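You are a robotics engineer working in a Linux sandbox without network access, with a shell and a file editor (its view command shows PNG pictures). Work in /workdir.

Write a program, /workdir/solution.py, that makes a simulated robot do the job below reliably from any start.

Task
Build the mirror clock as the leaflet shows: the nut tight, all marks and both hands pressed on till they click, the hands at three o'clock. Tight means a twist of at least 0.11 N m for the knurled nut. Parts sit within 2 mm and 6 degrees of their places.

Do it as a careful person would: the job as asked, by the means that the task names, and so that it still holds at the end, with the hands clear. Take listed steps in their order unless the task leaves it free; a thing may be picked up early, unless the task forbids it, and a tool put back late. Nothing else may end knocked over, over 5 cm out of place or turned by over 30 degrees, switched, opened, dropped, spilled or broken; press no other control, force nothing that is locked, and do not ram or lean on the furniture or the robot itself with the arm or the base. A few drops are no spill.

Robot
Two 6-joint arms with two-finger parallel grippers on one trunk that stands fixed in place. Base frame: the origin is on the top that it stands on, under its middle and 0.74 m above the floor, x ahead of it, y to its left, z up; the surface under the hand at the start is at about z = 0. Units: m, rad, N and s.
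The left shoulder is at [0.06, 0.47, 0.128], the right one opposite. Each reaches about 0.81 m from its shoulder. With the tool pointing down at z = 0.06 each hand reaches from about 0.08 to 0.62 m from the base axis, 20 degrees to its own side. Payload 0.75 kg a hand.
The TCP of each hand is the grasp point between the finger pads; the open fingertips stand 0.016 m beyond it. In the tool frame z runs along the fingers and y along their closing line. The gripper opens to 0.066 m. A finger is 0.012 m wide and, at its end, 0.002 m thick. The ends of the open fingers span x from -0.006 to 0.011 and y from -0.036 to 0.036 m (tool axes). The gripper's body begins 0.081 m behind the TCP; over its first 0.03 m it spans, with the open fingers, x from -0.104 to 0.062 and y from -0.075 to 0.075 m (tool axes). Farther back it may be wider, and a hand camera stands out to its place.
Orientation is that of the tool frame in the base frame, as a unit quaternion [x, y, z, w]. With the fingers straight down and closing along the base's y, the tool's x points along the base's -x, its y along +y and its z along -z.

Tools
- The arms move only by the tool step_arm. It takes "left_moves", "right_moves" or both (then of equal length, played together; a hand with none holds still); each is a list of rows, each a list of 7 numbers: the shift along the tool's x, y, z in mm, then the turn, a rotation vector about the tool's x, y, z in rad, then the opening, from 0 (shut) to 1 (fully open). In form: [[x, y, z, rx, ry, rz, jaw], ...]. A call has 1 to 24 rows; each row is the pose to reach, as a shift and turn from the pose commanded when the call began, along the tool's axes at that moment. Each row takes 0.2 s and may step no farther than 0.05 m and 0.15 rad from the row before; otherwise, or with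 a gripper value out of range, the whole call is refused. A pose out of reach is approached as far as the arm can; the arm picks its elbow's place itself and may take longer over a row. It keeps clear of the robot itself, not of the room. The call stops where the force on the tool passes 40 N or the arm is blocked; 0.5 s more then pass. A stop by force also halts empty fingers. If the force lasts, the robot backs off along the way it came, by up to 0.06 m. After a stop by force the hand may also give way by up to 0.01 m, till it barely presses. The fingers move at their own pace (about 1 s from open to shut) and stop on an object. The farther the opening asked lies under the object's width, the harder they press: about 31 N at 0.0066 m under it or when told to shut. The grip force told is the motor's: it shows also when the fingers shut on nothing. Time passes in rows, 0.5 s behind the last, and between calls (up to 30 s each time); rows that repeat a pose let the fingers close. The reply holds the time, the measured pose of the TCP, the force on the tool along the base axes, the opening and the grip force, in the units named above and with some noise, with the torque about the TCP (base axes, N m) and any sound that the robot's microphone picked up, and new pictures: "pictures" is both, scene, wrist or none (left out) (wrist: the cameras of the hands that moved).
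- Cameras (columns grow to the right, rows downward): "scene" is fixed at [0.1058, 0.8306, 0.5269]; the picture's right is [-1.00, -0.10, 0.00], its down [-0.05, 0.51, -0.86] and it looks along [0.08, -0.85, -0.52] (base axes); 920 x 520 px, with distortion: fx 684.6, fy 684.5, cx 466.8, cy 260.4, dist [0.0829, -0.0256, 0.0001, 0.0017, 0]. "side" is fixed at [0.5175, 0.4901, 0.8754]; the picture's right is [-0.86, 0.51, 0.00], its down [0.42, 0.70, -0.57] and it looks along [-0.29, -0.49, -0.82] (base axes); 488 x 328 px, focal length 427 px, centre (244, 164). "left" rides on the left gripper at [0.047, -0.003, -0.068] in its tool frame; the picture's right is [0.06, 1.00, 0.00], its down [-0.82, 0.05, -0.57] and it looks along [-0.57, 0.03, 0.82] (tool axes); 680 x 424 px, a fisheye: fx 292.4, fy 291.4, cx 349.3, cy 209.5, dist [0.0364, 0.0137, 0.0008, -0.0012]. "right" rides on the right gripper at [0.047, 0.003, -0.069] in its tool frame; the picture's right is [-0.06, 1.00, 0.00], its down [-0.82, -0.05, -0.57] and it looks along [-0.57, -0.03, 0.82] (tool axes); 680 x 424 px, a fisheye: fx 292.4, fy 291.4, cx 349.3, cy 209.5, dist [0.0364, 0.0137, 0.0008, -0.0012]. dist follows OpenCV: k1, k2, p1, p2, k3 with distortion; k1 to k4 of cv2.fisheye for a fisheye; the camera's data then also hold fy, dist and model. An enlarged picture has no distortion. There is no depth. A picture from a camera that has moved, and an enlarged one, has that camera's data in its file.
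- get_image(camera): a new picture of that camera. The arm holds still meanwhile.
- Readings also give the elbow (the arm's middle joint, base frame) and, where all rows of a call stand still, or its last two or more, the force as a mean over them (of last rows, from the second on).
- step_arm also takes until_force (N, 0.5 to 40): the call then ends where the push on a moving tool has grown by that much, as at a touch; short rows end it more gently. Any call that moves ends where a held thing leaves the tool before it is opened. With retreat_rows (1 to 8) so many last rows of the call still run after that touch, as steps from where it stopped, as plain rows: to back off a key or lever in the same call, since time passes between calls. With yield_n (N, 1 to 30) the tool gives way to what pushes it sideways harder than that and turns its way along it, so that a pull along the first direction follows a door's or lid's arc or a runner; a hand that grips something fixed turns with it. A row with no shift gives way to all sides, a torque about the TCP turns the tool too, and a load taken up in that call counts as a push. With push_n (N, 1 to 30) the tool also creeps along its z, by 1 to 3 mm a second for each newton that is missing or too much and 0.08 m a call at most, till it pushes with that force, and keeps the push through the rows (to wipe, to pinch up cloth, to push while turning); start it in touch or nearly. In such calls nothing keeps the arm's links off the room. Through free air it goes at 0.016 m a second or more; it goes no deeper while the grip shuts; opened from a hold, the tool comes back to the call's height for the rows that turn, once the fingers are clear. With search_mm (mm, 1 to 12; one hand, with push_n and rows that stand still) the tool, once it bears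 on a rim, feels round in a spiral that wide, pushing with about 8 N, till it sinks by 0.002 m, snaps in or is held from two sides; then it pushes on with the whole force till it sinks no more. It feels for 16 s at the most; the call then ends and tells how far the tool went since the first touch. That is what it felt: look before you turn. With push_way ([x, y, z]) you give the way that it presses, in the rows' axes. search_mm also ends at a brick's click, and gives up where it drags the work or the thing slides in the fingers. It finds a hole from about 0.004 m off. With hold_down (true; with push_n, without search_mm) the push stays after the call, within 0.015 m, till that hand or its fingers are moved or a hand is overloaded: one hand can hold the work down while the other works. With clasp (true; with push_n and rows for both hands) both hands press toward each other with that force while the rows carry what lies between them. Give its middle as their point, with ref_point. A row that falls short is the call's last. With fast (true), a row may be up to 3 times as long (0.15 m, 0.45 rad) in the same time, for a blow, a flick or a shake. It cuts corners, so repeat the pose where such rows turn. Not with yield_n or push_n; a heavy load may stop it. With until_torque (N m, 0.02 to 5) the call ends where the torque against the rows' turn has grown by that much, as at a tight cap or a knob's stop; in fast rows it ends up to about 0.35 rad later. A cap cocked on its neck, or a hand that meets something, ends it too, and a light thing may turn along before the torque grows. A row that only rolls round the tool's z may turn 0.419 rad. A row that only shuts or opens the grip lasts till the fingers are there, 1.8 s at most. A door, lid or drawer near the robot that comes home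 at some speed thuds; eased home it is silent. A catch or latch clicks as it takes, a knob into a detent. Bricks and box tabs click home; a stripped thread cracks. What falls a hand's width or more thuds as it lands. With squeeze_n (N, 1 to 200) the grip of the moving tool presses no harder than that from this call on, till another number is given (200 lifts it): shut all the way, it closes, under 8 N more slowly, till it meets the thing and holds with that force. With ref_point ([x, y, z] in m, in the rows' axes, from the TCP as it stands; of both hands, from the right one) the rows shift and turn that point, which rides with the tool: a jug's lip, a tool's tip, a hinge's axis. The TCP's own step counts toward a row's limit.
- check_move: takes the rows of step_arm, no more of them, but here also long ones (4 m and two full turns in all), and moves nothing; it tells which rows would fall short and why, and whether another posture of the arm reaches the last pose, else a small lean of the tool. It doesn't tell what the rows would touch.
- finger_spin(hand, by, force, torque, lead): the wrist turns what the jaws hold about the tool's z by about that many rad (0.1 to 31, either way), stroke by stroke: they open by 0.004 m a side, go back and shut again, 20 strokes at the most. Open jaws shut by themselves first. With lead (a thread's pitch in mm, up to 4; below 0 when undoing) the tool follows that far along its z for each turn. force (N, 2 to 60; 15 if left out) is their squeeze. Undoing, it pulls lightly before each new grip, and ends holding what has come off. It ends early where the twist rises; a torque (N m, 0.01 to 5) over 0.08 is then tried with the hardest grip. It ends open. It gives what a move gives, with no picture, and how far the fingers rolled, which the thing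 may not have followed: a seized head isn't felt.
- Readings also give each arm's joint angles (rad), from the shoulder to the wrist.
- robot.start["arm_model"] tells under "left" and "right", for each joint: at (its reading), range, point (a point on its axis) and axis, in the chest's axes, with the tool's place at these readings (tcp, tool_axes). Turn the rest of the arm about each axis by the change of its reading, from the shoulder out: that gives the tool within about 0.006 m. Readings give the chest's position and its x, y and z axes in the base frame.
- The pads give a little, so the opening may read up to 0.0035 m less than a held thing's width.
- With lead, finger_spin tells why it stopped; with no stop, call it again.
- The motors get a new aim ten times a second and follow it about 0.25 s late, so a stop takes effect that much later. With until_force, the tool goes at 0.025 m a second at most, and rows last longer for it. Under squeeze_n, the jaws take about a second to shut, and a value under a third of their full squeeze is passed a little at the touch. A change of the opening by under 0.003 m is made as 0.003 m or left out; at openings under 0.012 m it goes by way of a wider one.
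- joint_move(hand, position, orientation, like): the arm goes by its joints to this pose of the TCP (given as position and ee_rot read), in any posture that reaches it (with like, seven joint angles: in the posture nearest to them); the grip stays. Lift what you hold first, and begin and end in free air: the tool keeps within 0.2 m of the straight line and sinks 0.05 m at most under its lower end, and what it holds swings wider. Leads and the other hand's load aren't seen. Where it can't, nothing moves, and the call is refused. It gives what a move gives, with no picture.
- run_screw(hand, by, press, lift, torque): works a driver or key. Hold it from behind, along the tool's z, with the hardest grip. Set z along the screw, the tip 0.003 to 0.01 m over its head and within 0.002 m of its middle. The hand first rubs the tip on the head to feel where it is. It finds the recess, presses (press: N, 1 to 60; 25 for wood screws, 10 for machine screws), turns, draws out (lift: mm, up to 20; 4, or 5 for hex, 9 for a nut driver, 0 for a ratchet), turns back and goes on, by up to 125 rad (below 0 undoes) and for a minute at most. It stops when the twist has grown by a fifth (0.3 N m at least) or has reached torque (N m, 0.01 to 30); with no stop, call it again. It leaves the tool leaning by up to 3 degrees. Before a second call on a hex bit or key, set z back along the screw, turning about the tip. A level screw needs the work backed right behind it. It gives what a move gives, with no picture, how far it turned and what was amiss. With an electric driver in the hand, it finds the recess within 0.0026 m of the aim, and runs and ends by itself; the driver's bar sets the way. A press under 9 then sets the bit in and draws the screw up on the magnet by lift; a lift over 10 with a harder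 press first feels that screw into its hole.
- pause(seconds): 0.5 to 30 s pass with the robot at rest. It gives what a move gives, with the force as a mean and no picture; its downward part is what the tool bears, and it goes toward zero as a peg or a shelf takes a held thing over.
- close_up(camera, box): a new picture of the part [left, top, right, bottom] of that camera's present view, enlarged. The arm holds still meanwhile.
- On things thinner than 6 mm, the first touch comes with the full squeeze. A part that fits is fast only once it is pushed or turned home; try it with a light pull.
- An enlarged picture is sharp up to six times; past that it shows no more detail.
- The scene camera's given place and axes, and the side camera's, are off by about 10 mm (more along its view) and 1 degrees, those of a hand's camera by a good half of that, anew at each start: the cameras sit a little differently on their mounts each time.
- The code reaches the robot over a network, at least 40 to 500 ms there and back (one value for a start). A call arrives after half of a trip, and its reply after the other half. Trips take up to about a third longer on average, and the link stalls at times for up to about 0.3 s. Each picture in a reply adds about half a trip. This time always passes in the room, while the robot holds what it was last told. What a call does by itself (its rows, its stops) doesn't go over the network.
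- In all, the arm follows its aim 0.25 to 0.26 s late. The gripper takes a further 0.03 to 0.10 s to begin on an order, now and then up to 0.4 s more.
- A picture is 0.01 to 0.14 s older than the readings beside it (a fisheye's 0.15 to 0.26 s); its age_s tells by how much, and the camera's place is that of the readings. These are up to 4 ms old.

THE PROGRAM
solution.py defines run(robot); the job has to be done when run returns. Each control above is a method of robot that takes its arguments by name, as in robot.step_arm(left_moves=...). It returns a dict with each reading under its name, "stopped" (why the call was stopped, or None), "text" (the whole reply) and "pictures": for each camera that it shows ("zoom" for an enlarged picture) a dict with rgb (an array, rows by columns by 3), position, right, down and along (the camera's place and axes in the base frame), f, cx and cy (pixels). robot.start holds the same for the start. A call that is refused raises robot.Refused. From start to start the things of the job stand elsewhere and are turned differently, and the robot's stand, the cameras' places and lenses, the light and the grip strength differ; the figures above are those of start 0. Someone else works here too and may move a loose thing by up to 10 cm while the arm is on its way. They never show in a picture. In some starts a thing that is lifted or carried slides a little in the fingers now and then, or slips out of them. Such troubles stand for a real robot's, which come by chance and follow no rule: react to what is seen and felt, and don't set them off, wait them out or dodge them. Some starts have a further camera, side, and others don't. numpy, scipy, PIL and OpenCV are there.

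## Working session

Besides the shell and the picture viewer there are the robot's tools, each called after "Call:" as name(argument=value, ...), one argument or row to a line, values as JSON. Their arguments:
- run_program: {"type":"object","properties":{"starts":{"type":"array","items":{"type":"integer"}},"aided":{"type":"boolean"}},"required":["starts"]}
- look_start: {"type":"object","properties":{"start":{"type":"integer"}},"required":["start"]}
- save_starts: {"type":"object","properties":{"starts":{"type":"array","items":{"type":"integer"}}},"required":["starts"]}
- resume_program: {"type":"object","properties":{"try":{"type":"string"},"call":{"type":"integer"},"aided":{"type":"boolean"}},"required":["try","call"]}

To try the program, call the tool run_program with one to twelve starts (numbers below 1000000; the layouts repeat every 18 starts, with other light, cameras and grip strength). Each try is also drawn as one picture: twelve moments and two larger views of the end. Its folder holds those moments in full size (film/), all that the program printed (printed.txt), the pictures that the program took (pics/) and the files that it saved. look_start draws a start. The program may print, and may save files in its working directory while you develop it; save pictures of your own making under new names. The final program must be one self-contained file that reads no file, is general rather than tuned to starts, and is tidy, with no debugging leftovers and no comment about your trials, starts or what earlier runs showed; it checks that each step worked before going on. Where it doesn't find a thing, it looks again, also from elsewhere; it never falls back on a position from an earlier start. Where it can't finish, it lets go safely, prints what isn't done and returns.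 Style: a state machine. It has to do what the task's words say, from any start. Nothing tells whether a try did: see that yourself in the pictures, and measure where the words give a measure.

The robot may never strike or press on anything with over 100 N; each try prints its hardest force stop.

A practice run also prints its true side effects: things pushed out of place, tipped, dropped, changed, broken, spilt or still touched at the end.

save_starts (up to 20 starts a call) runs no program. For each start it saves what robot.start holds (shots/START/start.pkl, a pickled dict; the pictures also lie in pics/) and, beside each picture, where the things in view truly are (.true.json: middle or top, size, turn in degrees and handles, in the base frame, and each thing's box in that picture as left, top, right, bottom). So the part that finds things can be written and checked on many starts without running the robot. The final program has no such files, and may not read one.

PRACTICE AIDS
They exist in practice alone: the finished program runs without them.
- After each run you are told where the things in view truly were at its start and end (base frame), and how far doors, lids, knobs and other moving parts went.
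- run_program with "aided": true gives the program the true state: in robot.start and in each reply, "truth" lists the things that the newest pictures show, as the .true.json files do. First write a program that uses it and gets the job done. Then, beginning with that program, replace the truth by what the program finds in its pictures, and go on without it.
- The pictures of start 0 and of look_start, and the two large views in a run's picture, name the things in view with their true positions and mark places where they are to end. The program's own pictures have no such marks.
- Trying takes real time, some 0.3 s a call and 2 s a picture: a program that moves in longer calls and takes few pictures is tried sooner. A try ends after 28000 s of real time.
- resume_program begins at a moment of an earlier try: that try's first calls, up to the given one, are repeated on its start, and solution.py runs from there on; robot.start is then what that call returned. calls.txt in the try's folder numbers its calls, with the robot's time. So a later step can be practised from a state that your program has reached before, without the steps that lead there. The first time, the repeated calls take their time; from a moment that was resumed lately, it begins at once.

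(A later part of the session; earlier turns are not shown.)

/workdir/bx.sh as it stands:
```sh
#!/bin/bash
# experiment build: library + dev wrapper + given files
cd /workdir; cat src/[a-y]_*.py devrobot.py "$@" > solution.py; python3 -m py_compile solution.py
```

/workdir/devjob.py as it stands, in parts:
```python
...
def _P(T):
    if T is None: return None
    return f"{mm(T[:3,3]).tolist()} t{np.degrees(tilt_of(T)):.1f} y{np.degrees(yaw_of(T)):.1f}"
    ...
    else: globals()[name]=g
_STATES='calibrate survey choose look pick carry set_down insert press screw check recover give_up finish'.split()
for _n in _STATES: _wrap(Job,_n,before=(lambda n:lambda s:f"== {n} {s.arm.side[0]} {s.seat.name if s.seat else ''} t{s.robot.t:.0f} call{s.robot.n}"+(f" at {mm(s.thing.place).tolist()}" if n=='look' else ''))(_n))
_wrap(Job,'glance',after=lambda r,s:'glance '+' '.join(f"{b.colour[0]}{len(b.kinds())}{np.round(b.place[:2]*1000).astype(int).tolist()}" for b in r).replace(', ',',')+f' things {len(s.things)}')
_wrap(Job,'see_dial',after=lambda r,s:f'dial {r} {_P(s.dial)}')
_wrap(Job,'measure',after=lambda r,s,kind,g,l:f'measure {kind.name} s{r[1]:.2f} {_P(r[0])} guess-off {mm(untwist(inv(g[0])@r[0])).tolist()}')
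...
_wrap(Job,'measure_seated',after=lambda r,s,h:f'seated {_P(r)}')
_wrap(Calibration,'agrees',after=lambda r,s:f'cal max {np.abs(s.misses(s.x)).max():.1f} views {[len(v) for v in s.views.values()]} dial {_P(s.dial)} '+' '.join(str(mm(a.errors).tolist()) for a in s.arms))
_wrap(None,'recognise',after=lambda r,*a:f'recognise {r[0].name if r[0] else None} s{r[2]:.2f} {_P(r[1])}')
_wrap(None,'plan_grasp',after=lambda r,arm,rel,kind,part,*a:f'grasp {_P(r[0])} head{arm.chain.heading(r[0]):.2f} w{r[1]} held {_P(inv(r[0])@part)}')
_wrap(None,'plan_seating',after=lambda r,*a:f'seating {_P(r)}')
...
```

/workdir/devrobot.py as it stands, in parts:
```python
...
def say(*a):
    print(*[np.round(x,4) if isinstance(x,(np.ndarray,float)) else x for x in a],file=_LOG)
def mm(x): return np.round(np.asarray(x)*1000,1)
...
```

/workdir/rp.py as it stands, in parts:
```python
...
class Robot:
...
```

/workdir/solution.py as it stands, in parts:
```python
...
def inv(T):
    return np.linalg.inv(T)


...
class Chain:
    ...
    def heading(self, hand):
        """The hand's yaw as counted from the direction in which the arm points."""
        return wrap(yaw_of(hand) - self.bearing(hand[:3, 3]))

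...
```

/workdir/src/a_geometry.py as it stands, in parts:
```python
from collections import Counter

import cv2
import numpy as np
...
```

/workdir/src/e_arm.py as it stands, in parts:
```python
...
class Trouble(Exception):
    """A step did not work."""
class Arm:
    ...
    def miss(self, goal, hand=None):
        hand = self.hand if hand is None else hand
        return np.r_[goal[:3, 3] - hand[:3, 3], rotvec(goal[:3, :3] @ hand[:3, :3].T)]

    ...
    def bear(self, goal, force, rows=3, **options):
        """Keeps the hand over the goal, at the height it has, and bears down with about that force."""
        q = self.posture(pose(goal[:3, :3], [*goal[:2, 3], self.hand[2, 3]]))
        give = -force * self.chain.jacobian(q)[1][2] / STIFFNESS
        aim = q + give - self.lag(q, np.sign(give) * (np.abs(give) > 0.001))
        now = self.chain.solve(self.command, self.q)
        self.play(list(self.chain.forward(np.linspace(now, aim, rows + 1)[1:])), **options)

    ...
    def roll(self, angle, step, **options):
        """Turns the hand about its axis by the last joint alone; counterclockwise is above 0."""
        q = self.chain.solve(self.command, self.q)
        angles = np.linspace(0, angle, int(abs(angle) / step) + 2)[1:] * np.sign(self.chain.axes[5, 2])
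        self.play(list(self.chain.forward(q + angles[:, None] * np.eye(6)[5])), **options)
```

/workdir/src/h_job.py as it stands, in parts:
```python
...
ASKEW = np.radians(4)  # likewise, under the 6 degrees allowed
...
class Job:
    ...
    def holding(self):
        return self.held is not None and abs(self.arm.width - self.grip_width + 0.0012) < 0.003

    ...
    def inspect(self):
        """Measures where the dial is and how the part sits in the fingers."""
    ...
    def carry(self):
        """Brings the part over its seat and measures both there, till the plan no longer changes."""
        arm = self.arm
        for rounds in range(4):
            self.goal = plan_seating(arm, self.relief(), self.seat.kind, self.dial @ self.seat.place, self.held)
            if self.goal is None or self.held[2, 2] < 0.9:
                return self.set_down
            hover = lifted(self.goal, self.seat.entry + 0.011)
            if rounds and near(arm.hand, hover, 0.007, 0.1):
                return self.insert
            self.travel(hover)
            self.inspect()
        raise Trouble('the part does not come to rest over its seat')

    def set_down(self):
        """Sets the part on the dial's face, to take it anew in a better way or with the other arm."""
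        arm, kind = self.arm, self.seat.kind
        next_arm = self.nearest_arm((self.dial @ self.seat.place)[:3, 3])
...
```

```bash
cd /workdir && python3 - <<'EOF'
s=open('devjob.py').read()
s=s.replace("'calibrate survey choose look pick carry set_down insert press screw check recover give_up finish'","'calibrate survey choose look pick carry set_down insert press screw check recover find_dial give_up finish'")
s=s.replace("""t{s.robot.t:.0f} call{s.robot.n}\"""","""t{s.robot.t:.0f} call{s.robot.n} w{_tm.time()-_T0:.0f}\"""")
s=s.replace("def _P(T):","_T0=_tm.time()\ndef _P(T):")
s=s.replace("""f'dial {r} {_P(s.dial)}'""","""f'dial {_P(s.dial)}'""")
s=s.replace("""f'grasp {_P(r[0])} head{arm.chain.heading(r[0]):.2f} w{r[1]} held {_P(inv(r[0])@part)}')""","""'  no grasp' if r[0] is None else f'  grasp {arm.side[0]} c{r[2]:.1f} {_P(r[0])} head{arm.chain.heading(r[0]):.2f} w{r[1]} held {_P(inv(r[0])@part)}')""")
open('devjob.py','w').write(s)
s=open('devrobot.py').read()
s=s.replace("            s.n+=1\n","            s.n+=1\n            if s.t>LIMIT: raise RuntimeError('dev time limit')\n")
s=s.replace("def mm(x)","LIMIT=1700\ndef mm(x)")
s=s.replace("""t{r['time_s']:.0f} n""","""t{r['time_s']:.0f} w{_tm.time()-_W0:.0f} n""").replace("def say(","_W0=_tm.time()\ndef say(")
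open('devrobot.py','w').write(s)
EOF
./bx.sh devjob.py o_all.py; python3 -m pyflakes solution.py 2>/dev/null | head; cat o_all.py o_centre.py
cat > mock.py <<'EOF'
"""smoke test: feeds recorded replies to the current solution till they diverge"""
import sys,rp,traceback
src=open('/workdir/solution.py').read(); import os; os.makedirs('/tmp/mk',exist_ok=True); os.chdir('/tmp/mk')
g={}; exec(compile(src,'sol','exec'),g)
try: g['run'](rp.Robot(sys.argv[1]))
except rp.Done: pass
EOF
python3 mock.py 012_start15; grep -v '^  \[' /tmp/mk/log.txt | head -50 | cut -c1-200
```

```text
ONLY=None
ONLY=lambda s: not s.kind.is_mark
red mark at 3, look: the right arm did not get there
Traceback (most recent call last):
  File "sol", line 1936, in run
  File "sol", line 1978, in _main
  File "sol", line 1359, in run
  File "sol", line 1951, in g
  File "sol", line 1866, in recover
  File "sol", line 663, in grip
  File "sol", line 644, in play
  File "sol", line 1921, in call
  File "/workdir/rp.py", line 27, in call
    assert s.C[s.n][0]==name,(s.n,name,s.C[s.n][0])
           ^^^^^^^^^^^^^^^^^
AssertionError: (37, 'step_arm', 'get_image')

== calibrate l  t0 call0 w0
cal max 3.0 views [5, 5] dial [258.7, -10.7, 36.0] t0.0 y0.3 [-18.9, -6.2, 3.9, 35.3, 13.1, -31.5, 10.0] [-5.7, -10.6, 10.7, 16.7, -13.2, 35.9, 5.6]
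== survey l  t44 call22 w2
glance r1[161,158] g1[194,208] y2[218,160] w1[306,189] things 4
glance r1[164,156] r1[219,280] g1[168,317] y2[8,161] things 7
glance r1[216,274] r1[160,152] g1[193,200] g1[165,313] y2[219,153] things 7
glance r1[160,168] r1[269,-183] y1[345,-235] y2[275,-265] things 10
glance g1[219,-320] y2[347,-256] y2[275,-265] y2[213,-273] y2[169,-303] things 13
glance r1[270,-175] r1[162,-235] g1[215,-314] g1[129,-185] y2[275,-261] y2[208,-267] y2[164,-297] things 15
== choose r  t68 call35 w3
  grasp l c23.4 [269.0, -184.5, 14.5] t28.6 y90.0 head2.83 w0.02 held [5.8, 0.0, -6.5] t28.6 y-90.0
  grasp r c0.2 [269.0, -182.6, 14.0] t0.0 y90.0 head0.63 w0.02 held [0.0, 0.0, -8.0] t0.0 y-90.0
== look r red mark at 3 t68 call35 w3 at [269.0, -182.6, 14.0]
!! look Trouble('the right arm did not get there')
== recover r red mark at 3 t72 call36 w3
!! recover AssertionError((37, 'step_arm', 'get_image'))
Traceback (most recent call last):
  File "sol", line 1936, in run
  File "sol", line 1978, in _main
  File "sol", line 1359, in run
  File "sol", line 1951, in g
  File "sol", line 1866, in recover
  File "sol", line 663, in grip
  File "sol", line 644, in play
  File "sol", line 1921, in call
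  File "/workdir/rp.py", line 27, in call
    assert s.C[s.n][0]==name,(s.n,name,s.C[s.n][0])
           ^^^^^^^^^^^^^^^^^
AssertionError: (37, 'step_arm', 'get_image')
```

```bash
cd /workdir && python3 - <<'EOF'
s=open('src/h_job.py').read()
def rep(a,b,n=1):
    global s
    assert s.count(a)==n,(s.count(a),a)
    s=s.replace(a,b)
rep("""            self.inspect()
            self.goal = self.dial @ seat.place @ inv(self.held)
            if abs(arm.miss(self.goal)[5]) > ASKEW / 3:
                arm.roll(arm.miss(self.goal)[5], 0.1)
""","""            with suppress(Trouble):
                self.inspect()
                self.goal = self.dial @ seat.place @ inv(self.held)
                arm.bear(self.goal, 2, rows=5)
""")
rep("""                try:
                    self.inspect()
                except Trouble:
                    if not self.holding():
                        raise
""","""                with suppress(Trouble):
                    self.inspect()
            if not self.holding():
                raise Trouble('the part is no longer in the hand')
""")
open('src/h_job.py','w').write(s)
s=open('src/a_geometry.py').read()
rep("from collections import Counter\n","from collections import Counter\nfrom contextlib import suppress\n")
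open('src/a_geometry.py','w').write(s)
EOF
./bx.sh devjob.py o_all.py; python3 tplan.py 0 11
```

```text
0 [297.  -7.] OK r:g2:23>down21 r:g4:23>down21
11 [ 307. -106.] OK l:r6:12t23 r:y1:40>down27 r:g2:27>down27 l:ro:12>down11 r:nu:5t20 r:ho:8t11
4.692355632781982
```

Call:
run_program(
  starts=[18,19,20,21,22,23,25,26,29,31,32,34],
)

```text
start 18: the program ran to its end; ended at 273 s after 160 calls; force stops 0; side effects: none; picture: runs/013_start18/film.png
truly, at the start (base frame, m): centre rosette middle [0.378, 0.243, 0.013], turned -49.0 degrees; yellow round mark middle [0.259, -0.241, 0.016], turned -152.0 degrees; green round mark middle [0.287, -0.365, 0.011], turned -179.0 degrees; red diamond mark middle [0.32, -0.182, 0.016], turned -39.0 degrees; green round mark middle [0.157, -0.161, 0.011], turned -91.0 degrees; yellow round mark middle [0.165, -0.278, 0.012], turned -74.0 degrees; red diamond mark middle [0.215, -0.24, 0.016], turned 12.0 degrees; yellow round mark middle [0.272, 0.162, 0.016], turned 29.0 degrees; green round mark middle [0.27, 0.22, 0.016], turned 46.0 degrees; red diamond mark middle [0.158, 0.359, 0.008], turned -61.0 degrees; green round mark middle [0.117, 0.213, 0.008], turned 60.0 degrees; yellow round mark middle [0.218, 0.183, 0.016], turned 1.0 degrees; red diamond mark middle [0.115, 0.106, 0.008], turned -130.0 degrees; knurled nut middle [0.374, -0.329, 0.013], turned 102.0 degrees; hour hand middle [0.372, 0.149, 0.013], turned 147.0 degrees; minute hand middle [0.399, -0.248, 0.015], turned 155.0 degrees
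truly, at the end (base frame, m): centre rosette middle [0.378, 0.243, 0.013], turned -49.0 degrees; yellow round mark middle [0.259, -0.241, 0.016], turned -152.0 degrees; green round mark middle [0.287, -0.365, 0.011], turned -179.0 degrees; red diamond mark middle [0.404, -0.01, 0.039], turned 0.0 degrees; green round mark middle [0.157, -0.161, 0.011], turned -91.0 degrees; yellow round mark middle [0.165, -0.278, 0.012], turned -74.0 degrees; red diamond mark middle [0.307, -0.107, 0.039], turned 90.0 degrees; yellow round mark middle [0.272, 0.162, 0.016], turned 29.0 degrees; green round mark middle [0.27, 0.22, 0.016], turned 46.0 degrees; red diamond mark middle [0.158, 0.359, 0.008], turned -61.0 degrees; green round mark middle [0.117, 0.213, 0.008], turned 60.0 degrees; yellow round mark middle [0.218, 0.183, 0.016], turned 1.0 degrees; red diamond mark middle [0.307, 0.087, 0.039], turned -91.0 degrees; knurled nut middle [0.374, -0.329, 0.013], turned 102.0 degrees; hour hand middle [0.372, 0.149, 0.013], turned 147.0 degrees; minute hand middle [0.399, -0.248, 0.015], turned 155.0 degrees
start, calibrate: 1.0015151515151515 is not a number from 0 to 1
start, calibrate: 1.0015151515151515 is not a number from 0 to 1
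red mark at 6, pick: the left arm did not get there
red mark at 6, recover: the left arm did not get there
red mark at 6, recover: the left arm did not get there
red mark at 6, recover: the left arm did not get there
red mark at 6, recover: the left arm did not get there
red mark at 6, recover: the left arm did not get there
red mark at 6, recover: the left arm did not get there
red mark at 6, recover: the left arm did not get there
red mark at 6, recover: the left arm did not get there
red mark at 6, recover: the left arm did not get there
red mark at 6, recover: the left arm did not get there
red mark at 6, recover: the left arm did not get there
red mark at 6, recover: the left arm did not get there
red mark at 6, give_up: the left arm did not get there
Not done: red mark at 6, yellow mark at 1, yellow mark at 5, yellow mark at 7, yellow mark at 11, green mark at 2, green mark at 4, green mark at 8, green mark at 10, rosette, nut, hour hand, minute hand
t273 calls 160 pics 38

start 19: the program ran to its end; ended at 538 s after 377 calls; force stops 0; side effects: none; picture: runs/013_start19/film.png
truly, at the start (base frame, m): centre rosette middle [0.285, 0.342, 0.011], turned 59.0 degrees; yellow round mark middle [0.165, -0.214, 0.016], turned 111.0 degrees; green round mark middle [0.193, -0.264, 0.016], turned -115.0 degrees; red diamond mark middle [0.22, -0.182, 0.016], turned -39.0 degrees; green round mark middle [0.118, -0.18, 0.016], turned -22.0 degrees; yellow round mark middle [0.121, -0.271, 0.016], turned 161.0 degrees; red diamond mark middle [0.11, -0.225, 0.016], turned -14.0 degrees; yellow round mark middle [0.172, 0.162, 0.016], turned 29.0 degrees; green round mark middle [0.17, 0.22, 0.016], turned 46.0 degrees; red diamond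 mark middle [0.173, 0.297, 0.016], turned -23.0 degrees; green round mark middle [0.067, 0.326, 0.012], turned -46.0 degrees; yellow round mark middle [0.093, 0.249, 0.016], turned 129.0 degrees; red diamond mark middle [0.084, 0.155, 0.016], turned -171.0 degrees; knurled nut middle [0.229, -0.348, 0.013], turned 86.0 degrees; hour hand middle [0.293, 0.155, 0.013], turned -135.0 degrees; minute hand middle [0.308, -0.191, 0.015], turned -147.0 degrees
truly, at the end (base frame, m): centre rosette middle [0.285, 0.342, 0.01], turned 59.0 degrees; yellow round mark middle [0.291, -0.058, 0.039], turned 104.0 degrees; green round mark middle [0.255, -0.093, 0.039], turned -117.0 degrees; red diamond mark middle [0.304, -0.009, 0.039], turned -90.0 degrees; green round mark middle [0.158, -0.093, 0.039], turned -27.0 degrees; yellow round mark middle [0.123, -0.057, 0.039], turned 159.0 degrees; red diamond mark middle [0.206, -0.106, 0.039], turned -90.0 degrees; yellow round mark middle [0.123, 0.04, 0.039], turned 21.0 degrees; green round mark middle [0.256, 0.075, 0.039], turned 40.0 degrees; red diamond mark middle [0.207, 0.088, 0.039], turned 0.0 degrees; green round mark middle [0.067, 0.326, 0.012], turned -46.0 degrees; yellow round mark middle [0.291, 0.039, 0.039], turned 143.0 degrees; red diamond mark middle [0.11, -0.009, 0.039], turned -90.0 degrees; knurled nut middle [0.229, -0.348, 0.013], turned 86.0 degrees; hour hand middle [0.293, 0.155, 0.013], turned -135.0 degrees; minute hand middle [0.308, -0.191, 0.015], turned -147.0 degrees
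green mark at 8, pick: the left arm did not get there
green mark at 8, recover: the left arm did not get there
green mark at 8, recover: the left arm did not get there
green mark at 8, recover: the left arm did not get there
green mark at 8, recover: the left arm did not get there
green mark at 8, recover: the left arm did not get there
green mark at 8, recover: the left arm did not get there
green mark at 8, recover: the left arm did not get there
green mark at 8, recover: the left arm did not get there
green mark at 8, recover: the left arm did not get there
green mark at 8, recover: the left arm did not get there
green mark at 8, recover: the left arm did not get there
green mark at 8, recover: the left arm did not get there
green mark at 8, give_up: the left arm did not get there
Not done: green mark at 8, rosette, nut, hour hand, minute hand
t538 calls 377 pics 68

start 20: the program ran to its end; ended at 604 s after 459 calls; force stops 0; side effects: none; picture: runs/013_start20/film.png
truly, at the start (base frame, m): centre rosette middle [0.375, 0.244, 0.013], turned -153.0 degrees; yellow round mark middle [0.222, -0.242, 0.016], turned -73.0 degrees; green round mark middle [0.251, -0.309, 0.016], turned -4.0 degrees; red diamond mark middle [0.27, -0.182, 0.016], turned -39.0 degrees; green round mark middle [0.172, -0.161, 0.016], turned -154.0 degrees; yellow round mark middle [0.106, -0.338, 0.011], turned -86.0 degrees; red diamond mark middle [0.165, -0.24, 0.016], turned 12.0 degrees; yellow round mark middle [0.198, 0.143, 0.016], turned 57.0 degrees; green round mark middle [0.24, 0.236, 0.016], turned 86.0 degrees; red diamond mark middle [0.22, 0.28, 0.016], turned 63.0 degrees; green round mark middle [-0.006, 0.322, 0.008], turned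 106.0 degrees; yellow round mark middle [0.115, 0.223, 0.012], turned 101.0 degrees; red diamond mark middle [0.037, 0.097, 0.008], turned -117.0 degrees; knurled nut middle [0.318, -0.265, 0.013], turned 115.0 degrees; hour hand middle [0.297, 0.192, 0.013], turned -65.0 degrees; minute hand middle [0.388, -0.183, 0.015], turned -75.0 degrees
truly, at the end (base frame, m): centre rosette middle [0.375, 0.244, 0.013], turned -153.0 degrees; yellow round mark middle [0.333, -0.058, 0.039], turned -28.0 degrees; green round mark middle [0.251, -0.309, 0.016], turned -4.0 degrees; red diamond mark middle [0.348, -0.01, 0.039], turned -91.0 degrees; green round mark middle [0.172, -0.161, 0.016], turned -154.0 degrees; yellow round mark middle [0.106, -0.338, 0.011], turned -86.0 degrees; red diamond mark middle [0.248, -0.105, 0.039], turned -1.0 degrees; yellow round mark middle [0.168, 0.043, 0.039], turned 51.0 degrees; green round mark middle [0.24, 0.236, 0.016], turned 86.0 degrees; red diamond mark middle [0.154, -0.005, 0.039], turned 88.0 degrees; green round mark middle [-0.006, 0.322, 0.008], turned 106.0 degrees; yellow round mark middle [0.336, 0.039, 0.039], turned -134.0 degrees; red diamond mark middle [0.253, 0.089, 0.039], turned -92.0 degrees; knurled nut middle [0.318, -0.265, 0.013], turned 115.0 degrees; hour hand middle [0.297, 0.193, 0.013], turned -65.0 degrees; minute hand middle [0.388, -0.183, 0.015], turned -75.0 degrees
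red mark at 3, insert: the part does not go in
red mark at 12, insert: the part does not go in
red mark at 12, carry: the part does not come to rest over its seat
yellow mark at 11, insert: the part does not go in
yellow mark at 7, insert: the part does not go in
yellow mark at 1, insert: the part does not go in
yellow mark at 5, look: the right arm was stopped (stopped in row 17 (right hand): the arm was blocked (arm near the robot's body); the commanded pose is now the measured one)
yellow mark at 5, look: the right arm was stopped (stopped in row 14 (right hand): the arm was blocked (arm near the robot's body); the commanded pose is now the measured one)
yellow mark at 5, look: the right arm was stopped (stopped in row 5 (right hand): the arm was blocked (arm near the robot's body); the commanded pose is now the measured one)
yellow mark at 5, look: the right arm did not get there
yellow mark at 5, recover: the right arm did not get there
yellow mark at 5, recover: the right arm did not get there
yellow mark at 5, recover: the right arm did not get there
yellow mark at 5, recover: the right arm did not get there
yellow mark at 5, recover: the right arm did not get there
yellow mark at 5, recover: the right arm did not get there
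yellow mark at 5, recover: the right arm did not get there
yellow mark at 5, recover: the right arm did not get there
yellow mark at 5, recover: the right arm did not get there
yellow mark at 5, give_up: the right arm did not get there
Not done: yellow mark at 5, green mark at 2, green mark at 4, green mark at 8, green mark at 10, rosette, nut, hour hand, minute hand
t604 calls 459 pics 94

start 21: the program ran to its end; ended at 946 s after 635 calls; force stops 0; side effects: none; picture: runs/013_start21/film.png
truly, at the start (base frame, m): centre rosette middle [0.306, 0.305, 0.013], turned -141.0 degrees; yellow round mark middle [0.222, -0.242, 0.016], turned -73.0 degrees; green round mark middle [0.238, -0.29, 0.016], turned 42.0 degrees; red diamond mark middle [0.292, -0.2, 0.016], turned 155.0 degrees; green round mark middle [0.145, -0.185, 0.016], turned 174.0 degrees; yellow round mark middle [0.205, -0.36, 0.012], turned 115.0 degrees; red diamond mark middle [0.127, -0.239, 0.016], turned 63.0 degrees; yellow round mark middle [0.222, 0.162, 0.016], turned 29.0 degrees; green round mark middle [0.225, 0.257, 0.016], turned -64.0 degrees; red diamond mark middle [0.223, 0.314, 0.016], turned -40.0 degrees; green round mark middle [0.15, 0.287, 0.016], turned 140.0 degrees; yellow round mark middle [0.024, 0.186, 0.008], turned -64.0 degrees; red diamond mark middle [0.052, 0.108, 0.008], turned 30.0 degrees; knurled nut middle [0.285, -0.28, 0.013], turned -90.0 degrees; hour hand middle [0.299, 0.163, 0.013], turned 106.0 degrees; minute hand middle [0.346, -0.235, 0.015], turned -170.0 degrees
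truly, at the end (base frame, m): centre rosette middle [0.254, -0.02, 0.041], turned -161.0 degrees; yellow round mark middle [0.339, -0.068, 0.039], turned -67.0 degrees; green round mark middle [0.207, -0.105, 0.039], turned 50.0 degrees; red diamond mark middle [0.351, -0.019, 0.039], turned -178.0 degrees; green round mark middle [0.304, -0.104, 0.039], turned 109.0 degrees; yellow round mark middle [0.171, -0.07, 0.039], turned 104.0 degrees; red diamond mark middle [0.256, -0.117, 0.039], turned 1.0 degrees; yellow round mark middle [0.338, 0.029, 0.039], turned 36.0 degrees; green round mark middle [0.205, 0.063, 0.039], turned -80.0 degrees; red diamond mark middle [0.157, -0.022, 0.039], turned 1.0 degrees; green round mark middle [0.302, 0.064, 0.039], turned 145.0 degrees; yellow round mark middle [0.17, 0.027, 0.039], turned -46.0 degrees; red diamond mark middle [0.253, 0.076, 0.039], turned 91.0 degrees; knurled nut middle [0.254, -0.021, 0.05], turned -70.0 degrees; hour hand middle [0.255, -0.044, 0.062], turned -88.0 degrees; minute hand middle [0.29, -0.02, 0.073], turned -89.0 degrees
yellow mark at 11, pick: the fingers did not close on the part
The clock is built.
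t946 calls 635 pics 142

start 22: the program ran to its end; ended at 1058 s after 680 calls; force stops 0; side effects: none; picture: runs/013_start22/film.png
truly, at the start (base frame, m): centre rosette middle [0.403, 0.262, 0.013], turned 17.0 degrees; yellow round mark middle [0.272, -0.292, 0.016], turned -73.0 degrees; green round mark middle [0.274, -0.352, 0.016], turned -56.0 degrees; red diamond mark middle [0.32, -0.232, 0.016], turned -39.0 degrees; green round mark middle [0.246, -0.235, 0.016], turned -163.0 degrees; yellow round mark middle [0.202, -0.351, 0.016], turned -22.0 degrees; red diamond mark middle [0.154, -0.277, 0.01], turned 100.0 degrees; yellow round mark middle [0.272, 0.112, 0.016], turned 29.0 degrees; green round mark middle [0.262, 0.215, 0.016], turned -163.0 degrees; red diamond mark middle [0.277, 0.289, 0.013], turned 74.0 degrees; green round mark middle [0.185, 0.239, 0.016], turned -43.0 degrees; yellow round mark middle [0.06, 0.162, 0.008], turned 127.0 degrees; red diamond mark middle [0.057, 0.071, 0.008], turned -61.0 degrees; knurled nut middle [0.381, -0.365, 0.013], turned -31.0 degrees; hour hand middle [0.404, 0.153, 0.013], turned 29.0 degrees; minute hand middle [0.415, -0.286, 0.015], turned -164.0 degrees
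truly, at the end (base frame, m): centre rosette middle [0.302, -0.063, 0.041], turned -18.0 degrees; yellow round mark middle [0.218, -0.112, 0.039], turned -52.0 degrees; green round mark middle [0.253, -0.147, 0.039], turned -32.0 degrees; red diamond mark middle [0.399, -0.064, 0.039], turned -1.0 degrees; green round mark middle [0.35, -0.148, 0.039], turned -167.0 degrees; yellow round mark middle [0.386, -0.113, 0.039], turned -20.0 degrees; red diamond mark middle [0.302, -0.161, 0.039], turned 180.0 degrees; yellow round mark middle [0.387, -0.016, 0.039], turned 37.0 degrees; green round mark middle [0.254, 0.021, 0.039], turned -170.0 degrees; red diamond mark middle [0.205, -0.063, 0.039], turned 179.0 degrees; green round mark middle [0.351, 0.02, 0.039], turned -40.0 degrees; yellow round mark middle [0.219, -0.014, 0.039], turned 138.0 degrees; red diamond mark middle [0.303, 0.033, 0.039], turned 89.0 degrees; knurled nut middle [0.302, -0.064, 0.05], turned -17.0 degrees; hour hand middle [0.302, -0.087, 0.062], turned -90.0 degrees; minute hand middle [0.338, -0.065, 0.073], turned -92.0 degrees
nut, pick: the right arm was stopped (stopped in row 3 (right hand): the held thing left the tool; the commanded pose is now the measured one)
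The clock is built.
t1058 calls 680 pics 154

start 23: the program ran to its end; ended at 515 s after 328 calls; force stops 0; side effects: none; picture: runs/013_start23/film.png
truly, at the start (base frame, m): centre rosette middle [0.352, 0.383, 0.012], turned -26.0 degrees; yellow round mark middle [0.272, -0.192, 0.016], turned -73.0 degrees; green round mark middle [0.271, -0.244, 0.016], turned -137.0 degrees; red diamond mark middle [0.339, -0.174, 0.016], turned -97.0 degrees; green round mark middle [0.196, -0.13, 0.016], turned 65.0 degrees; yellow round mark middle [0.205, -0.286, 0.016], turned 0.0 degrees; red diamond mark middle [0.215, -0.19, 0.016], turned 12.0 degrees; yellow round mark middle [0.284, 0.189, 0.016], turned -7.0 degrees; green round mark middle [0.29, 0.253, 0.016], turned 34.0 degrees; red diamond mark middle [0.28, 0.334, 0.016], turned -4.0 degrees; green round mark middle [0.165, 0.358, 0.012], turned -150.0 degrees; yellow round mark middle [0.121, 0.293, 0.008], turned -74.0 degrees; red diamond mark middle [0.164, 0.21, 0.011], turned -48.0 degrees; knurled nut middle [0.32, -0.308, 0.009], turned 164.0 degrees; hour hand middle [0.385, 0.239, 0.013], turned 89.0 degrees; minute hand middle [0.415, -0.163, 0.015], turned -161.0 degrees
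truly, at the end (base frame, m): centre rosette middle [0.352, 0.384, 0.012], turned -26.0 degrees; yellow round mark middle [0.222, -0.009, 0.039], turned -60.0 degrees; green round mark middle [0.271, -0.244, 0.016], turned -137.0 degrees; red diamond mark middle [0.209, 0.04, 0.039], turned -91.0 degrees; green round mark middle [0.196, -0.13, 0.016], turned 65.0 degrees; yellow round mark middle [0.39, -0.01, 0.039], turned 24.0 degrees; red diamond mark middle [0.306, -0.058, 0.039], turned 0.0 degrees; yellow round mark middle [0.39, 0.087, 0.039], turned 0.0 degrees; green round mark middle [0.29, 0.253, 0.016], turned 34.0 degrees; red diamond mark middle [0.403, 0.039, 0.039], turned 89.0 degrees; green round mark middle [0.165, 0.358, 0.012], turned -149.0 degrees; yellow round mark middle [0.222, 0.088, 0.039], turned -70.0 degrees; red diamond mark middle [0.307, 0.136, 0.039], turned -90.0 degrees; knurled nut middle [0.32, -0.307, 0.009], turned 165.0 degrees; hour hand middle [0.385, 0.239, 0.013], turned 89.0 degrees; minute hand middle [0.414, -0.163, 0.015], turned -161.0 degrees
yellow mark at 1, carry: the dial is not in sight
green mark at 10, pick: row 1 steps farther than a row can; nothing moved
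green mark at 10, recover: the left arm did not get there
green mark at 10, recover: the left arm did not get there
green mark at 10, recover: the left arm did not get there
green mark at 10, recover: the left arm did not get there
green mark at 10, recover: the left arm did not get there
green mark at 10, recover: the left arm did not get there
green mark at 10, recover: the left arm did not get there
green mark at 10, recover: the left arm did not get there
green mark at 10, recover: the left arm did not get there
green mark at 10, recover: the left arm did not get there
green mark at 10, recover: the left arm did not get there
green mark at 10, recover: the left arm did not get there
green mark at 10, give_up: the left arm did not get there
Not done: green mark at 2, green mark at 4, green mark at 8, green mark at 10, rosette, nut, hour hand, minute hand
t515 calls 328 pics 58

start 25: the program ran to its end; ended at 315 s after 236 calls; force stops 0; side effects: mc dial tipped; mc mark is still touched; mc mark does not stay where it was left; mc dial does not stay where it was left; mc mark does not stay where it was left; picture: runs/013_start25/film.png
truly, at the start (base frame, m): centre rosette middle [0.324, 0.349, 0.01], turned 21.0 degrees; yellow round mark middle [0.234, -0.254, 0.016], turned 22.0 degrees; green round mark middle [0.224, -0.302, 0.016], turned -56.0 degrees; red diamond mark middle [0.288, -0.185, 0.016], turned -97.0 degrees; green round mark middle [0.155, -0.213, 0.016], turned 20.0 degrees; yellow round mark middle [0.128, -0.359, 0.012], turned -100.0 degrees; red diamond mark middle [0.12, -0.261, 0.014], turned 96.0 degrees; yellow round mark middle [0.222, 0.162, 0.016], turned 29.0 degrees; green round mark middle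 [0.204, 0.213, 0.016], turned 71.0 degrees; red diamond mark middle [0.191, 0.317, 0.016], turned -87.0 degrees; green round mark middle [0.156, 0.243, 0.016], turned 133.0 degrees; yellow round mark middle [0.015, 0.129, 0.008], turned 120.0 degrees; red diamond mark middle [0.133, 0.16, 0.016], turned -170.0 degrees; knurled nut middle [0.313, -0.312, 0.013], turned -155.0 degrees; hour hand middle [0.3, 0.18, 0.013], turned -41.0 degrees; minute hand middle [0.388, -0.212, 0.015], turned -135.0 degrees
truly, at the end (base frame, m): centre rosette middle [0.324, 0.349, 0.01], turned 21.0 degrees; yellow round mark middle [0.234, -0.254, 0.016], turned 22.0 degrees; green round mark middle [0.224, -0.302, 0.016], turned -56.0 degrees; red diamond mark middle [0.378, 0.035, 0.094], turned -74.0 degrees; green round mark middle [0.155, -0.213, 0.016], turned 20.0 degrees; yellow round mark middle [0.128, -0.359, 0.012], turned -100.0 degrees; red diamond mark middle [0.302, -0.061, 0.032], turned 18.0 degrees; yellow round mark middle [0.222, 0.162, 0.016], turned 29.0 degrees; green round mark middle [0.204, 0.213, 0.016], turned 70.0 degrees; red diamond mark middle [0.194, -0.024, 0.108], turned -78.0 degrees; green round mark middle [0.156, 0.243, 0.016], turned 133.0 degrees; yellow round mark middle [0.015, 0.129, 0.008], turned 120.0 degrees; red diamond mark middle [0.27, 0.072, 0.17], turned -162.0 degrees; knurled nut middle [0.313, -0.312, 0.012], turned -155.0 degrees; hour hand middle [0.3, 0.18, 0.013], turned -41.0 degrees; minute hand middle [0.388, -0.212, 0.014], turned -135.0 degrees
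red mark at 3, insert: the part does not go in
red mark at 6, insert: the part does not go in
red mark at 6, carry: the part does not come to rest over its seat
red mark at 6, carry: the dial is not in sight
red mark at 6, find_dial: the dial is not in sight
red mark at 6, find_dial: the dial is not in sight
red mark at 6, find_dial: the dial is not in sight
red mark at 6, find_dial: the dial is not in sight
red mark at 6, find_dial: the dial is not in sight
red mark at 6, find_dial: the dial is not in sight
red mark at 6, find_dial: the dial is not in sight
red mark at 6, find_dial: the dial is not in sight
red mark at 6, find_dial: the dial is not in sight
red mark at 6, find_dial: the dial is not in sight
red mark at 6, give_up: the part is no longer in the hand
Not done: red mark at 6, yellow mark at 1, yellow mark at 5, yellow mark at 7, yellow mark at 11, green mark at 2, green mark at 4, green mark at 8, green mark at 10, rosette, nut, hour hand, minute hand
t315 calls 236 pics 57

start 26: the program ran to its end; ended at 744 s after 547 calls; force stops 0; side effects: none; picture: runs/013_start26/film.png
truly, at the start (base frame, m): centre rosette middle [0.431, 0.294, 0.013], turned -27.0 degrees; yellow round mark middle [0.272, -0.192, 0.016], turned -73.0 degrees; green round mark middle [0.231, -0.281, 0.016], turned 12.0 degrees; red diamond mark middle [0.343, -0.122, 0.016], turned -179.0 degrees; green round mark middle [0.19, -0.106, 0.016], turned -157.0 degrees; yellow round mark middle [0.165, -0.303, 0.012], turned 156.0 degrees; red diamond mark middle [0.163, -0.151, 0.012], turned 29.0 degrees; yellow round mark middle [0.272, 0.187, 0.016], turned 98.0 degrees; green round mark middle [0.267, 0.291, 0.016], turned -32.0 degrees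; red diamond mark middle [0.276, 0.359, 0.016], turned -77.0 degrees; green round mark middle [0.156, 0.375, 0.011], turned -87.0 degrees; yellow round mark middle [0.2, 0.293, 0.016], turned -13.0 degrees; red diamond mark middle [0.065, 0.154, 0.008], turned 163.0 degrees; knurled nut middle [0.313, -0.256, 0.013], turned 106.0 degrees; hour hand middle [0.335, 0.225, 0.013], turned -1.0 degrees; minute hand middle [0.389, -0.141, 0.015], turned -1.0 degrees
truly, at the end (base frame, m): centre rosette middle [0.431, 0.294, 0.013], turned -28.0 degrees; yellow round mark middle [0.387, -0.013, 0.039], turned -65.0 degrees; green round mark middle [0.254, -0.048, 0.039], turned 27.0 degrees; red diamond mark middle [0.206, 0.036, 0.039], turned -180.0 degrees; green round mark middle [0.351, -0.048, 0.039], turned -162.0 degrees; yellow round mark middle [0.219, -0.013, 0.039], turned -148.0 degrees; red diamond mark middle [0.303, -0.061, 0.039], turned -90.0 degrees; yellow round mark middle [0.219, 0.084, 0.039], turned 88.0 degrees; green round mark middle [0.352, 0.12, 0.039], turned -30.0 degrees; red diamond mark middle [0.4, 0.035, 0.039], turned 179.0 degrees; green round mark middle [0.156, 0.375, 0.011], turned -87.0 degrees; yellow round mark middle [0.387, 0.084, 0.039], turned -16.0 degrees; red diamond mark middle [0.303, 0.133, 0.039], turned 179.0 degrees; knurled nut middle [0.313, -0.256, 0.013], turned 106.0 degrees; hour hand middle [0.335, 0.225, 0.013], turned -1.0 degrees; minute hand middle [0.389, -0.141, 0.015], turned -1.0 degrees
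start, calibrate: 1.0015151515151515 is not a number from 0 to 1
start, calibrate: 1.0015151515151515 is not a number from 0 to 1
red mark at 3, insert: the part does not go in
red mark at 12, insert: the part does not go in
yellow mark at 11, insert: the part does not go in
yellow mark at 1, carry: the dial is not in sight
yellow mark at 1, insert: the part does not go in
yellow mark at 5, insert: the part does not go in
green mark at 2, pick: the fingers did not close on the part
green mark at 2, insert: the part does not go in
green mark at 8, pick: the left arm did not get there
green mark at 8, recover: the left arm did not get there
green mark at 8, recover: the left arm did not get there
green mark at 8, recover: the left arm did not get there
green mark at 8, recover: the left arm did not get there
green mark at 8, recover: the left arm did not get there
green mark at 8, recover: the left arm did not get there
green mark at 8, recover: the left arm did not get there
green mark at 8, recover: the left arm did not get there
green mark at 8, recover: the left arm did not get there
green mark at 8, recover: the left arm did not get there
green mark at 8, recover: the left arm did not get there
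green mark at 8, recover: the left arm did not get there
green mark at 8, give_up: the left arm did not get there
Not done: green mark at 8, rosette, nut, hour hand, minute hand
t744 calls 547 pics 100

start 29: the program ran to its end; ended at 501 s after 385 calls; force stops 0; side effects: none; picture: runs/013_start29/film.png
truly, at the start (base frame, m): centre rosette middle [0.427, 0.195, 0.013], turned -176.0 degrees; yellow round mark middle [0.272, -0.342, 0.016], turned -73.0 degrees; green round mark middle [0.232, -0.467, 0.011], turned 177.0 degrees; red diamond mark middle [0.348, -0.274, 0.016], turned -6.0 degrees; green round mark middle [0.213, -0.27, 0.016], turned 97.0 degrees; yellow round mark middle [0.177, -0.466, 0.011], turned -173.0 degrees; red diamond mark middle [0.215, -0.34, 0.016], turned 12.0 degrees; yellow round mark middle [0.272, 0.062, 0.016], turned 29.0 degrees; green round mark middle [0.27, 0.12, 0.016], turned 46.0 degrees; red diamond mark middle [0.27, 0.18, 0.016], turned 63.0 degrees; green round mark middle [0.218, 0.205, 0.016], turned 152.0 degrees; yellow round mark middle [0.115, 0.109, 0.008], turned 101.0 degrees; red diamond mark middle [0.164, 0.095, 0.012], turned -160.0 degrees; knurled nut middle [0.333, -0.454, 0.011], turned -72.0 degrees; hour hand middle [0.325, 0.081, 0.013], turned 117.0 degrees; minute hand middle [0.396, -0.335, 0.015], turned -170.0 degrees
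truly, at the end (base frame, m): centre rosette middle [0.427, 0.195, 0.013], turned -176.0 degrees; yellow round mark middle [0.382, -0.167, 0.039], turned -67.0 degrees; green round mark middle [0.232, -0.467, 0.011], turned 177.0 degrees; red diamond mark middle [0.398, -0.12, 0.039], turned -3.0 degrees; green round mark middle [0.213, -0.27, 0.016], turned 97.0 degrees; yellow round mark middle [0.177, -0.466, 0.011], turned -173.0 degrees; red diamond mark middle [0.295, -0.21, 0.039], turned -4.0 degrees; yellow round mark middle [0.389, -0.071, 0.039], turned 16.0 degrees; green round mark middle [0.27, 0.12, 0.016], turned 46.0 degrees; red diamond mark middle [0.205, -0.106, 0.039], turned 86.0 degrees; green round mark middle [0.218, 0.205, 0.016], turned 152.0 degrees; yellow round mark middle [0.221, -0.059, 0.039], turned 104.0 degrees; red diamond mark middle [0.308, -0.016, 0.039], turned -94.0 degrees; knurled nut middle [0.333, -0.454, 0.011], turned -71.0 degrees; hour hand middle [0.325, 0.081, 0.013], turned 117.0 degrees; minute hand middle [0.396, -0.335, 0.014], turned -170.0 degrees
red mark at 3, insert: the part does not go in
red mark at 12, insert: the part does not go in
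yellow mark at 7, insert: the part does not go in
yellow mark at 5, look: the right arm did not get there
yellow mark at 5, recover: the right arm did not get there
yellow mark at 5, recover: the right arm did not get there
yellow mark at 5, recover: the right arm did not get there
yellow mark at 5, recover: the right arm did not get there
yellow mark at 5, recover: the right arm did not get there
yellow mark at 5, recover: the right arm did not get there
yellow mark at 5, recover: the right arm did not get there
yellow mark at 5, recover: the right arm did not get there
yellow mark at 5, recover: the right arm did not get there
yellow mark at 5, recover: the right arm did not get there
yellow mark at 5, recover: the right arm did not get there
yellow mark at 5, recover: the right arm did not get there
yellow mark at 5, give_up: the right arm did not get there
Not done: yellow mark at 5, green mark at 2, green mark at 4, green mark at 8, green mark at 10, rosette, nut, hour hand, minute hand
t501 calls 385 pics 74

start 31: the program ran to its end; ended at 633 s after 280 calls; force stops 0; side effects: none; picture: runs/013_start31/film.png
truly, at the start (base frame, m): centre rosette middle [0.421, 0.207, 0.013], turned 165.0 degrees; yellow round mark middle [0.271, -0.256, 0.016], turned -11.0 degrees; green round mark middle [0.283, -0.323, 0.016], turned -78.0 degrees; red diamond mark middle [0.341, -0.215, 0.016], turned 94.0 degrees; green round mark middle [0.218, -0.23, 0.016], turned -22.0 degrees; yellow round mark middle [0.232, -0.317, 0.016], turned -38.0 degrees; red diamond mark middle [0.167, -0.277, 0.013], turned 5.0 degrees; yellow round mark middle [0.272, 0.112, 0.016], turned 29.0 degrees; green round mark middle [0.252, 0.182,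 0.016], turned -79.0 degrees; red diamond mark middle [0.275, 0.262, 0.016], turned 175.0 degrees; green round mark middle [0.211, 0.216, 0.016], turned -8.0 degrees; yellow round mark middle [0.086, 0.149, 0.008], turned -173.0 degrees; red diamond mark middle [0.158, 0.054, 0.008], turned -105.0 degrees; knurled nut middle [0.348, -0.293, 0.013], turned 54.0 degrees; hour hand middle [0.41, 0.12, 0.013], turned -42.0 degrees; minute hand middle [0.396, -0.285, 0.015], turned -170.0 degrees
truly, at the end (base frame, m): centre rosette middle [0.421, 0.207, 0.013], turned 165.0 degrees; yellow round mark middle [0.271, -0.256, 0.016], turned -11.0 degrees; green round mark middle [0.283, -0.323, 0.016], turned -78.0 degrees; red diamond mark middle [0.341, -0.215, 0.016], turned 94.0 degrees; green round mark middle [0.218, -0.23, 0.016], turned -22.0 degrees; yellow round mark middle [0.232, -0.317, 0.016], turned -38.0 degrees; red diamond mark middle [0.167, -0.277, 0.013], turned 5.0 degrees; yellow round mark middle [0.272, 0.112, 0.016], turned 29.0 degrees; green round mark middle [0.252, 0.182, 0.016], turned -79.0 degrees; red diamond mark middle [0.275, 0.262, 0.016], turned 175.0 degrees; green round mark middle [0.211, 0.216, 0.016], turned -8.0 degrees; yellow round mark middle [0.086, 0.149, 0.008], turned -173.0 degrees; red diamond mark middle [0.158, 0.054, 0.008], turned -105.0 degrees; knurled nut middle [0.348, -0.293, 0.013], turned 54.0 degrees; hour hand middle [0.41, 0.12, 0.013], turned -42.0 degrees; minute hand middle [0.396, -0.285, 0.015], turned -170.0 degrees
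start, calibrate: the views of the dial are too few or do not agree
start, calibrate: the views of the dial are too few or do not agree
start, calibrate: the views of the dial are too few or do not agree
start, calibrate: the views of the dial are too few or do not agree
start, calibrate: the views of the dial are too few or do not agree
start, calibrate: the views of the dial are too few or do not agree
start, calibrate: the views of the dial are too few or do not agree
start, calibrate: the views of the dial are too few or do not agree
start, calibrate: the views of the dial are too few or do not agree
start, calibrate: the views of the dial are too few or do not agree
start, calibrate: the views of the dial are too few or do not agree
start, calibrate: the views of the dial are too few or do not agree
Not done: red mark at 12, red mark at 3, red mark at 6, red mark at 9, yellow mark at 1, yellow mark at 5, yellow mark at 7, yellow mark at 11, green mark at 2, green mark at 4, green mark at 8, green mark at 10, rosette, nut, hour hand, minute hand
t632 calls 280 pics 120

start 32: the program ran to its end; ended at 305 s after 224 calls; force stops 0; side effects: none; picture: runs/013_start32/film.png
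truly, at the start (base frame, m): centre rosette middle [0.437, 0.287, 0.013], turned -27.0 degrees; yellow round mark middle [0.272, -0.192, 0.016], turned -73.0 degrees; green round mark middle [0.269, -0.279, 0.016], turned 116.0 degrees; red diamond mark middle [0.32, -0.132, 0.016], turned -39.0 degrees; green round mark middle [0.224, -0.118, 0.016], turned -105.0 degrees; yellow round mark middle [0.162, -0.266, 0.011], turned 90.0 degrees; red diamond mark middle [0.215, -0.19, 0.016], turned 12.0 degrees; yellow round mark middle [0.254, 0.227, 0.016], turned 161.0 degrees; green round mark middle [0.27, 0.27, 0.016], turned 46.0 degrees; red diamond mark middle [0.274, 0.379, 0.016], turned -125.0 degrees; green round mark middle [0.204, 0.444, 0.008], turned 9.0 degrees; yellow round mark middle [0.136, 0.219, 0.008], turned 27.0 degrees; red diamond mark middle [0.203, 0.199, 0.016], turned -100.0 degrees; knurled nut middle [0.355, -0.271, 0.013], turned 104.0 degrees; hour hand middle [0.358, 0.24, 0.013], turned 70.0 degrees; minute hand middle [0.422, -0.137, 0.015], turned 48.0 degrees
truly, at the end (base frame, m): centre rosette middle [0.437, 0.287, 0.013], turned -27.0 degrees; yellow round mark middle [0.272, -0.192, 0.016], turned -73.0 degrees; green round mark middle [0.269, -0.279, 0.016], turned 116.0 degrees; red diamond mark middle [0.252, -0.07, 0.039], turned -74.0 degrees; green round mark middle [0.224, -0.118, 0.016], turned -105.0 degrees; yellow round mark middle [0.162, -0.266, 0.011], turned 90.0 degrees; red diamond mark middle [0.211, -0.031, 0.044], turned 75.0 degrees; yellow round mark middle [0.254, 0.227, 0.016], turned 161.0 degrees; green round mark middle [0.27, 0.27, 0.016], turned 46.0 degrees; red diamond mark middle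 [0.274, 0.379, 0.016], turned -125.0 degrees; green round mark middle [0.204, 0.444, 0.008], turned 9.0 degrees; yellow round mark middle [0.136, 0.219, 0.008], turned 27.0 degrees; red diamond mark middle [0.203, 0.199, 0.016], turned -100.0 degrees; knurled nut middle [0.355, -0.271, 0.013], turned 104.0 degrees; hour hand middle [0.358, 0.24, 0.013], turned 70.0 degrees; minute hand middle [0.422, -0.137, 0.015], turned 48.0 degrees
red mark at 3, pick: the fingers did not close on the part
red mark at 3, insert: the part does not go in
red mark at 3, carry: the part does not come to rest over its seat
red mark at 3, carry: the part does not come to rest over its seat
red mark at 3, recover: a pose is out of reach
red mark at 3, recover: a pose is out of reach
red mark at 3, recover: a pose is out of reach
red mark at 3, recover: a pose is out of reach
red mark at 3, recover: a pose is out of reach
red mark at 3, recover: a pose is out of reach
red mark at 3, recover: a pose is out of reach
red mark at 3, recover: a pose is out of reach
red mark at 3, recover: a pose is out of reach
Not done: red mark at 12, red mark at 3, red mark at 6, red mark at 9, yellow mark at 1, yellow mark at 5, yellow mark at 7, yellow mark at 11, green mark at 2, green mark at 4, green mark at 8, green mark at 10, rosette, nut, hour hand, minute hand
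t305 calls 224 pics 87

start 34: the program ran to its end; ended at 396 s after 256 calls; force stops 0; side effects: none; picture: runs/013_start34/film.png
truly, at the start (base frame, m): centre rosette middle [0.399, 0.217, 0.013], turned 97.0 degrees; yellow round mark middle [0.22, -0.204, 0.016], turned 18.0 degrees; green round mark middle [0.192, -0.306, 0.016], turned -130.0 degrees; red diamond mark middle [0.286, -0.177, 0.016], turned 71.0 degrees; green round mark middle [0.163, -0.164, 0.016], turned 7.0 degrees; yellow round mark middle [0.145, -0.291, 0.016], turned 123.0 degrees; red diamond mark middle [0.132, -0.215, 0.016], turned 40.0 degrees; yellow round mark middle [0.222, 0.162, 0.016], turned 29.0 degrees; green round mark middle [0.22, 0.22, 0.016], turned 46.0 degrees; red diamond mark middle [0.185, 0.351, 0.01], turned 3.0 degrees; green round mark middle [0.054, 0.232, 0.008], turned 148.0 degrees; yellow round mark middle [0.162, 0.222, 0.016], turned 97.0 degrees; red diamond mark middle [0.042, 0.124, 0.008], turned 72.0 degrees; knurled nut middle [0.263, -0.257, 0.013], turned 14.0 degrees; hour hand middle [0.328, 0.198, 0.013], turned 99.0 degrees; minute hand middle [0.346, -0.235, 0.015], turned -170.0 degrees
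truly, at the end (base frame, m): centre rosette middle [0.399, 0.217, 0.013], turned 97.0 degrees; yellow round mark middle [0.22, -0.204, 0.016], turned 18.0 degrees; green round mark middle [0.192, -0.306, 0.016], turned -130.0 degrees; red diamond mark middle [0.255, -0.102, 0.039], turned 90.0 degrees; green round mark middle [0.163, -0.164, 0.016], turned 7.0 degrees; yellow round mark middle [0.145, -0.291, 0.016], turned 123.0 degrees; red diamond mark middle [0.132, -0.215, 0.016], turned 40.0 degrees; yellow round mark middle [0.222, 0.162, 0.016], turned 29.0 degrees; green round mark middle [0.22, 0.22, 0.016], turned 46.0 degrees; red diamond mark middle [0.185, 0.351, 0.01], turned 3.0 degrees; green round mark middle [0.054, 0.232, 0.008], turned 148.0 degrees; yellow round mark middle [0.162, 0.222, 0.016], turned 97.0 degrees; red diamond mark middle [0.255, 0.092, 0.039], turned -1.0 degrees; knurled nut middle [0.263, -0.257, 0.012], turned 13.0 degrees; hour hand middle [0.328, 0.198, 0.013], turned 99.0 degrees; minute hand middle [0.346, -0.235, 0.014], turned -170.0 degrees
red mark at 3, insert: the part does not go in
red mark at 9, insert: the part does not go in
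red mark at 9, insert: the part does not go in
red mark at 6, pick: the fingers do not get down round the part
red mark at 6, recover: the left arm did not get there
red mark at 6, recover: the left arm did not get there
red mark at 6, recover: the left arm did not get there
red mark at 6, recover: the left arm did not get there
red mark at 6, recover: the left arm did not get there
red mark at 6, recover: the left arm did not get there
red mark at 6, recover: the left arm did not get there
red mark at 6, recover: the left arm did not get there
red mark at 6, recover: the left arm did not get there
red mark at 6, recover: the left arm did not get there
red mark at 6, recover: the left arm did not get there
red mark at 6, recover: the left arm did not get there
red mark at 6, give_up: the left arm did not get there
Not done: red mark at 12, red mark at 6, yellow mark at 1, yellow mark at 5, yellow mark at 7, yellow mark at 11, green mark at 2, green mark at 4, green mark at 8, green mark at 10, rosette, nut, hour hand, minute hand
t396 calls 256 pics 46
```

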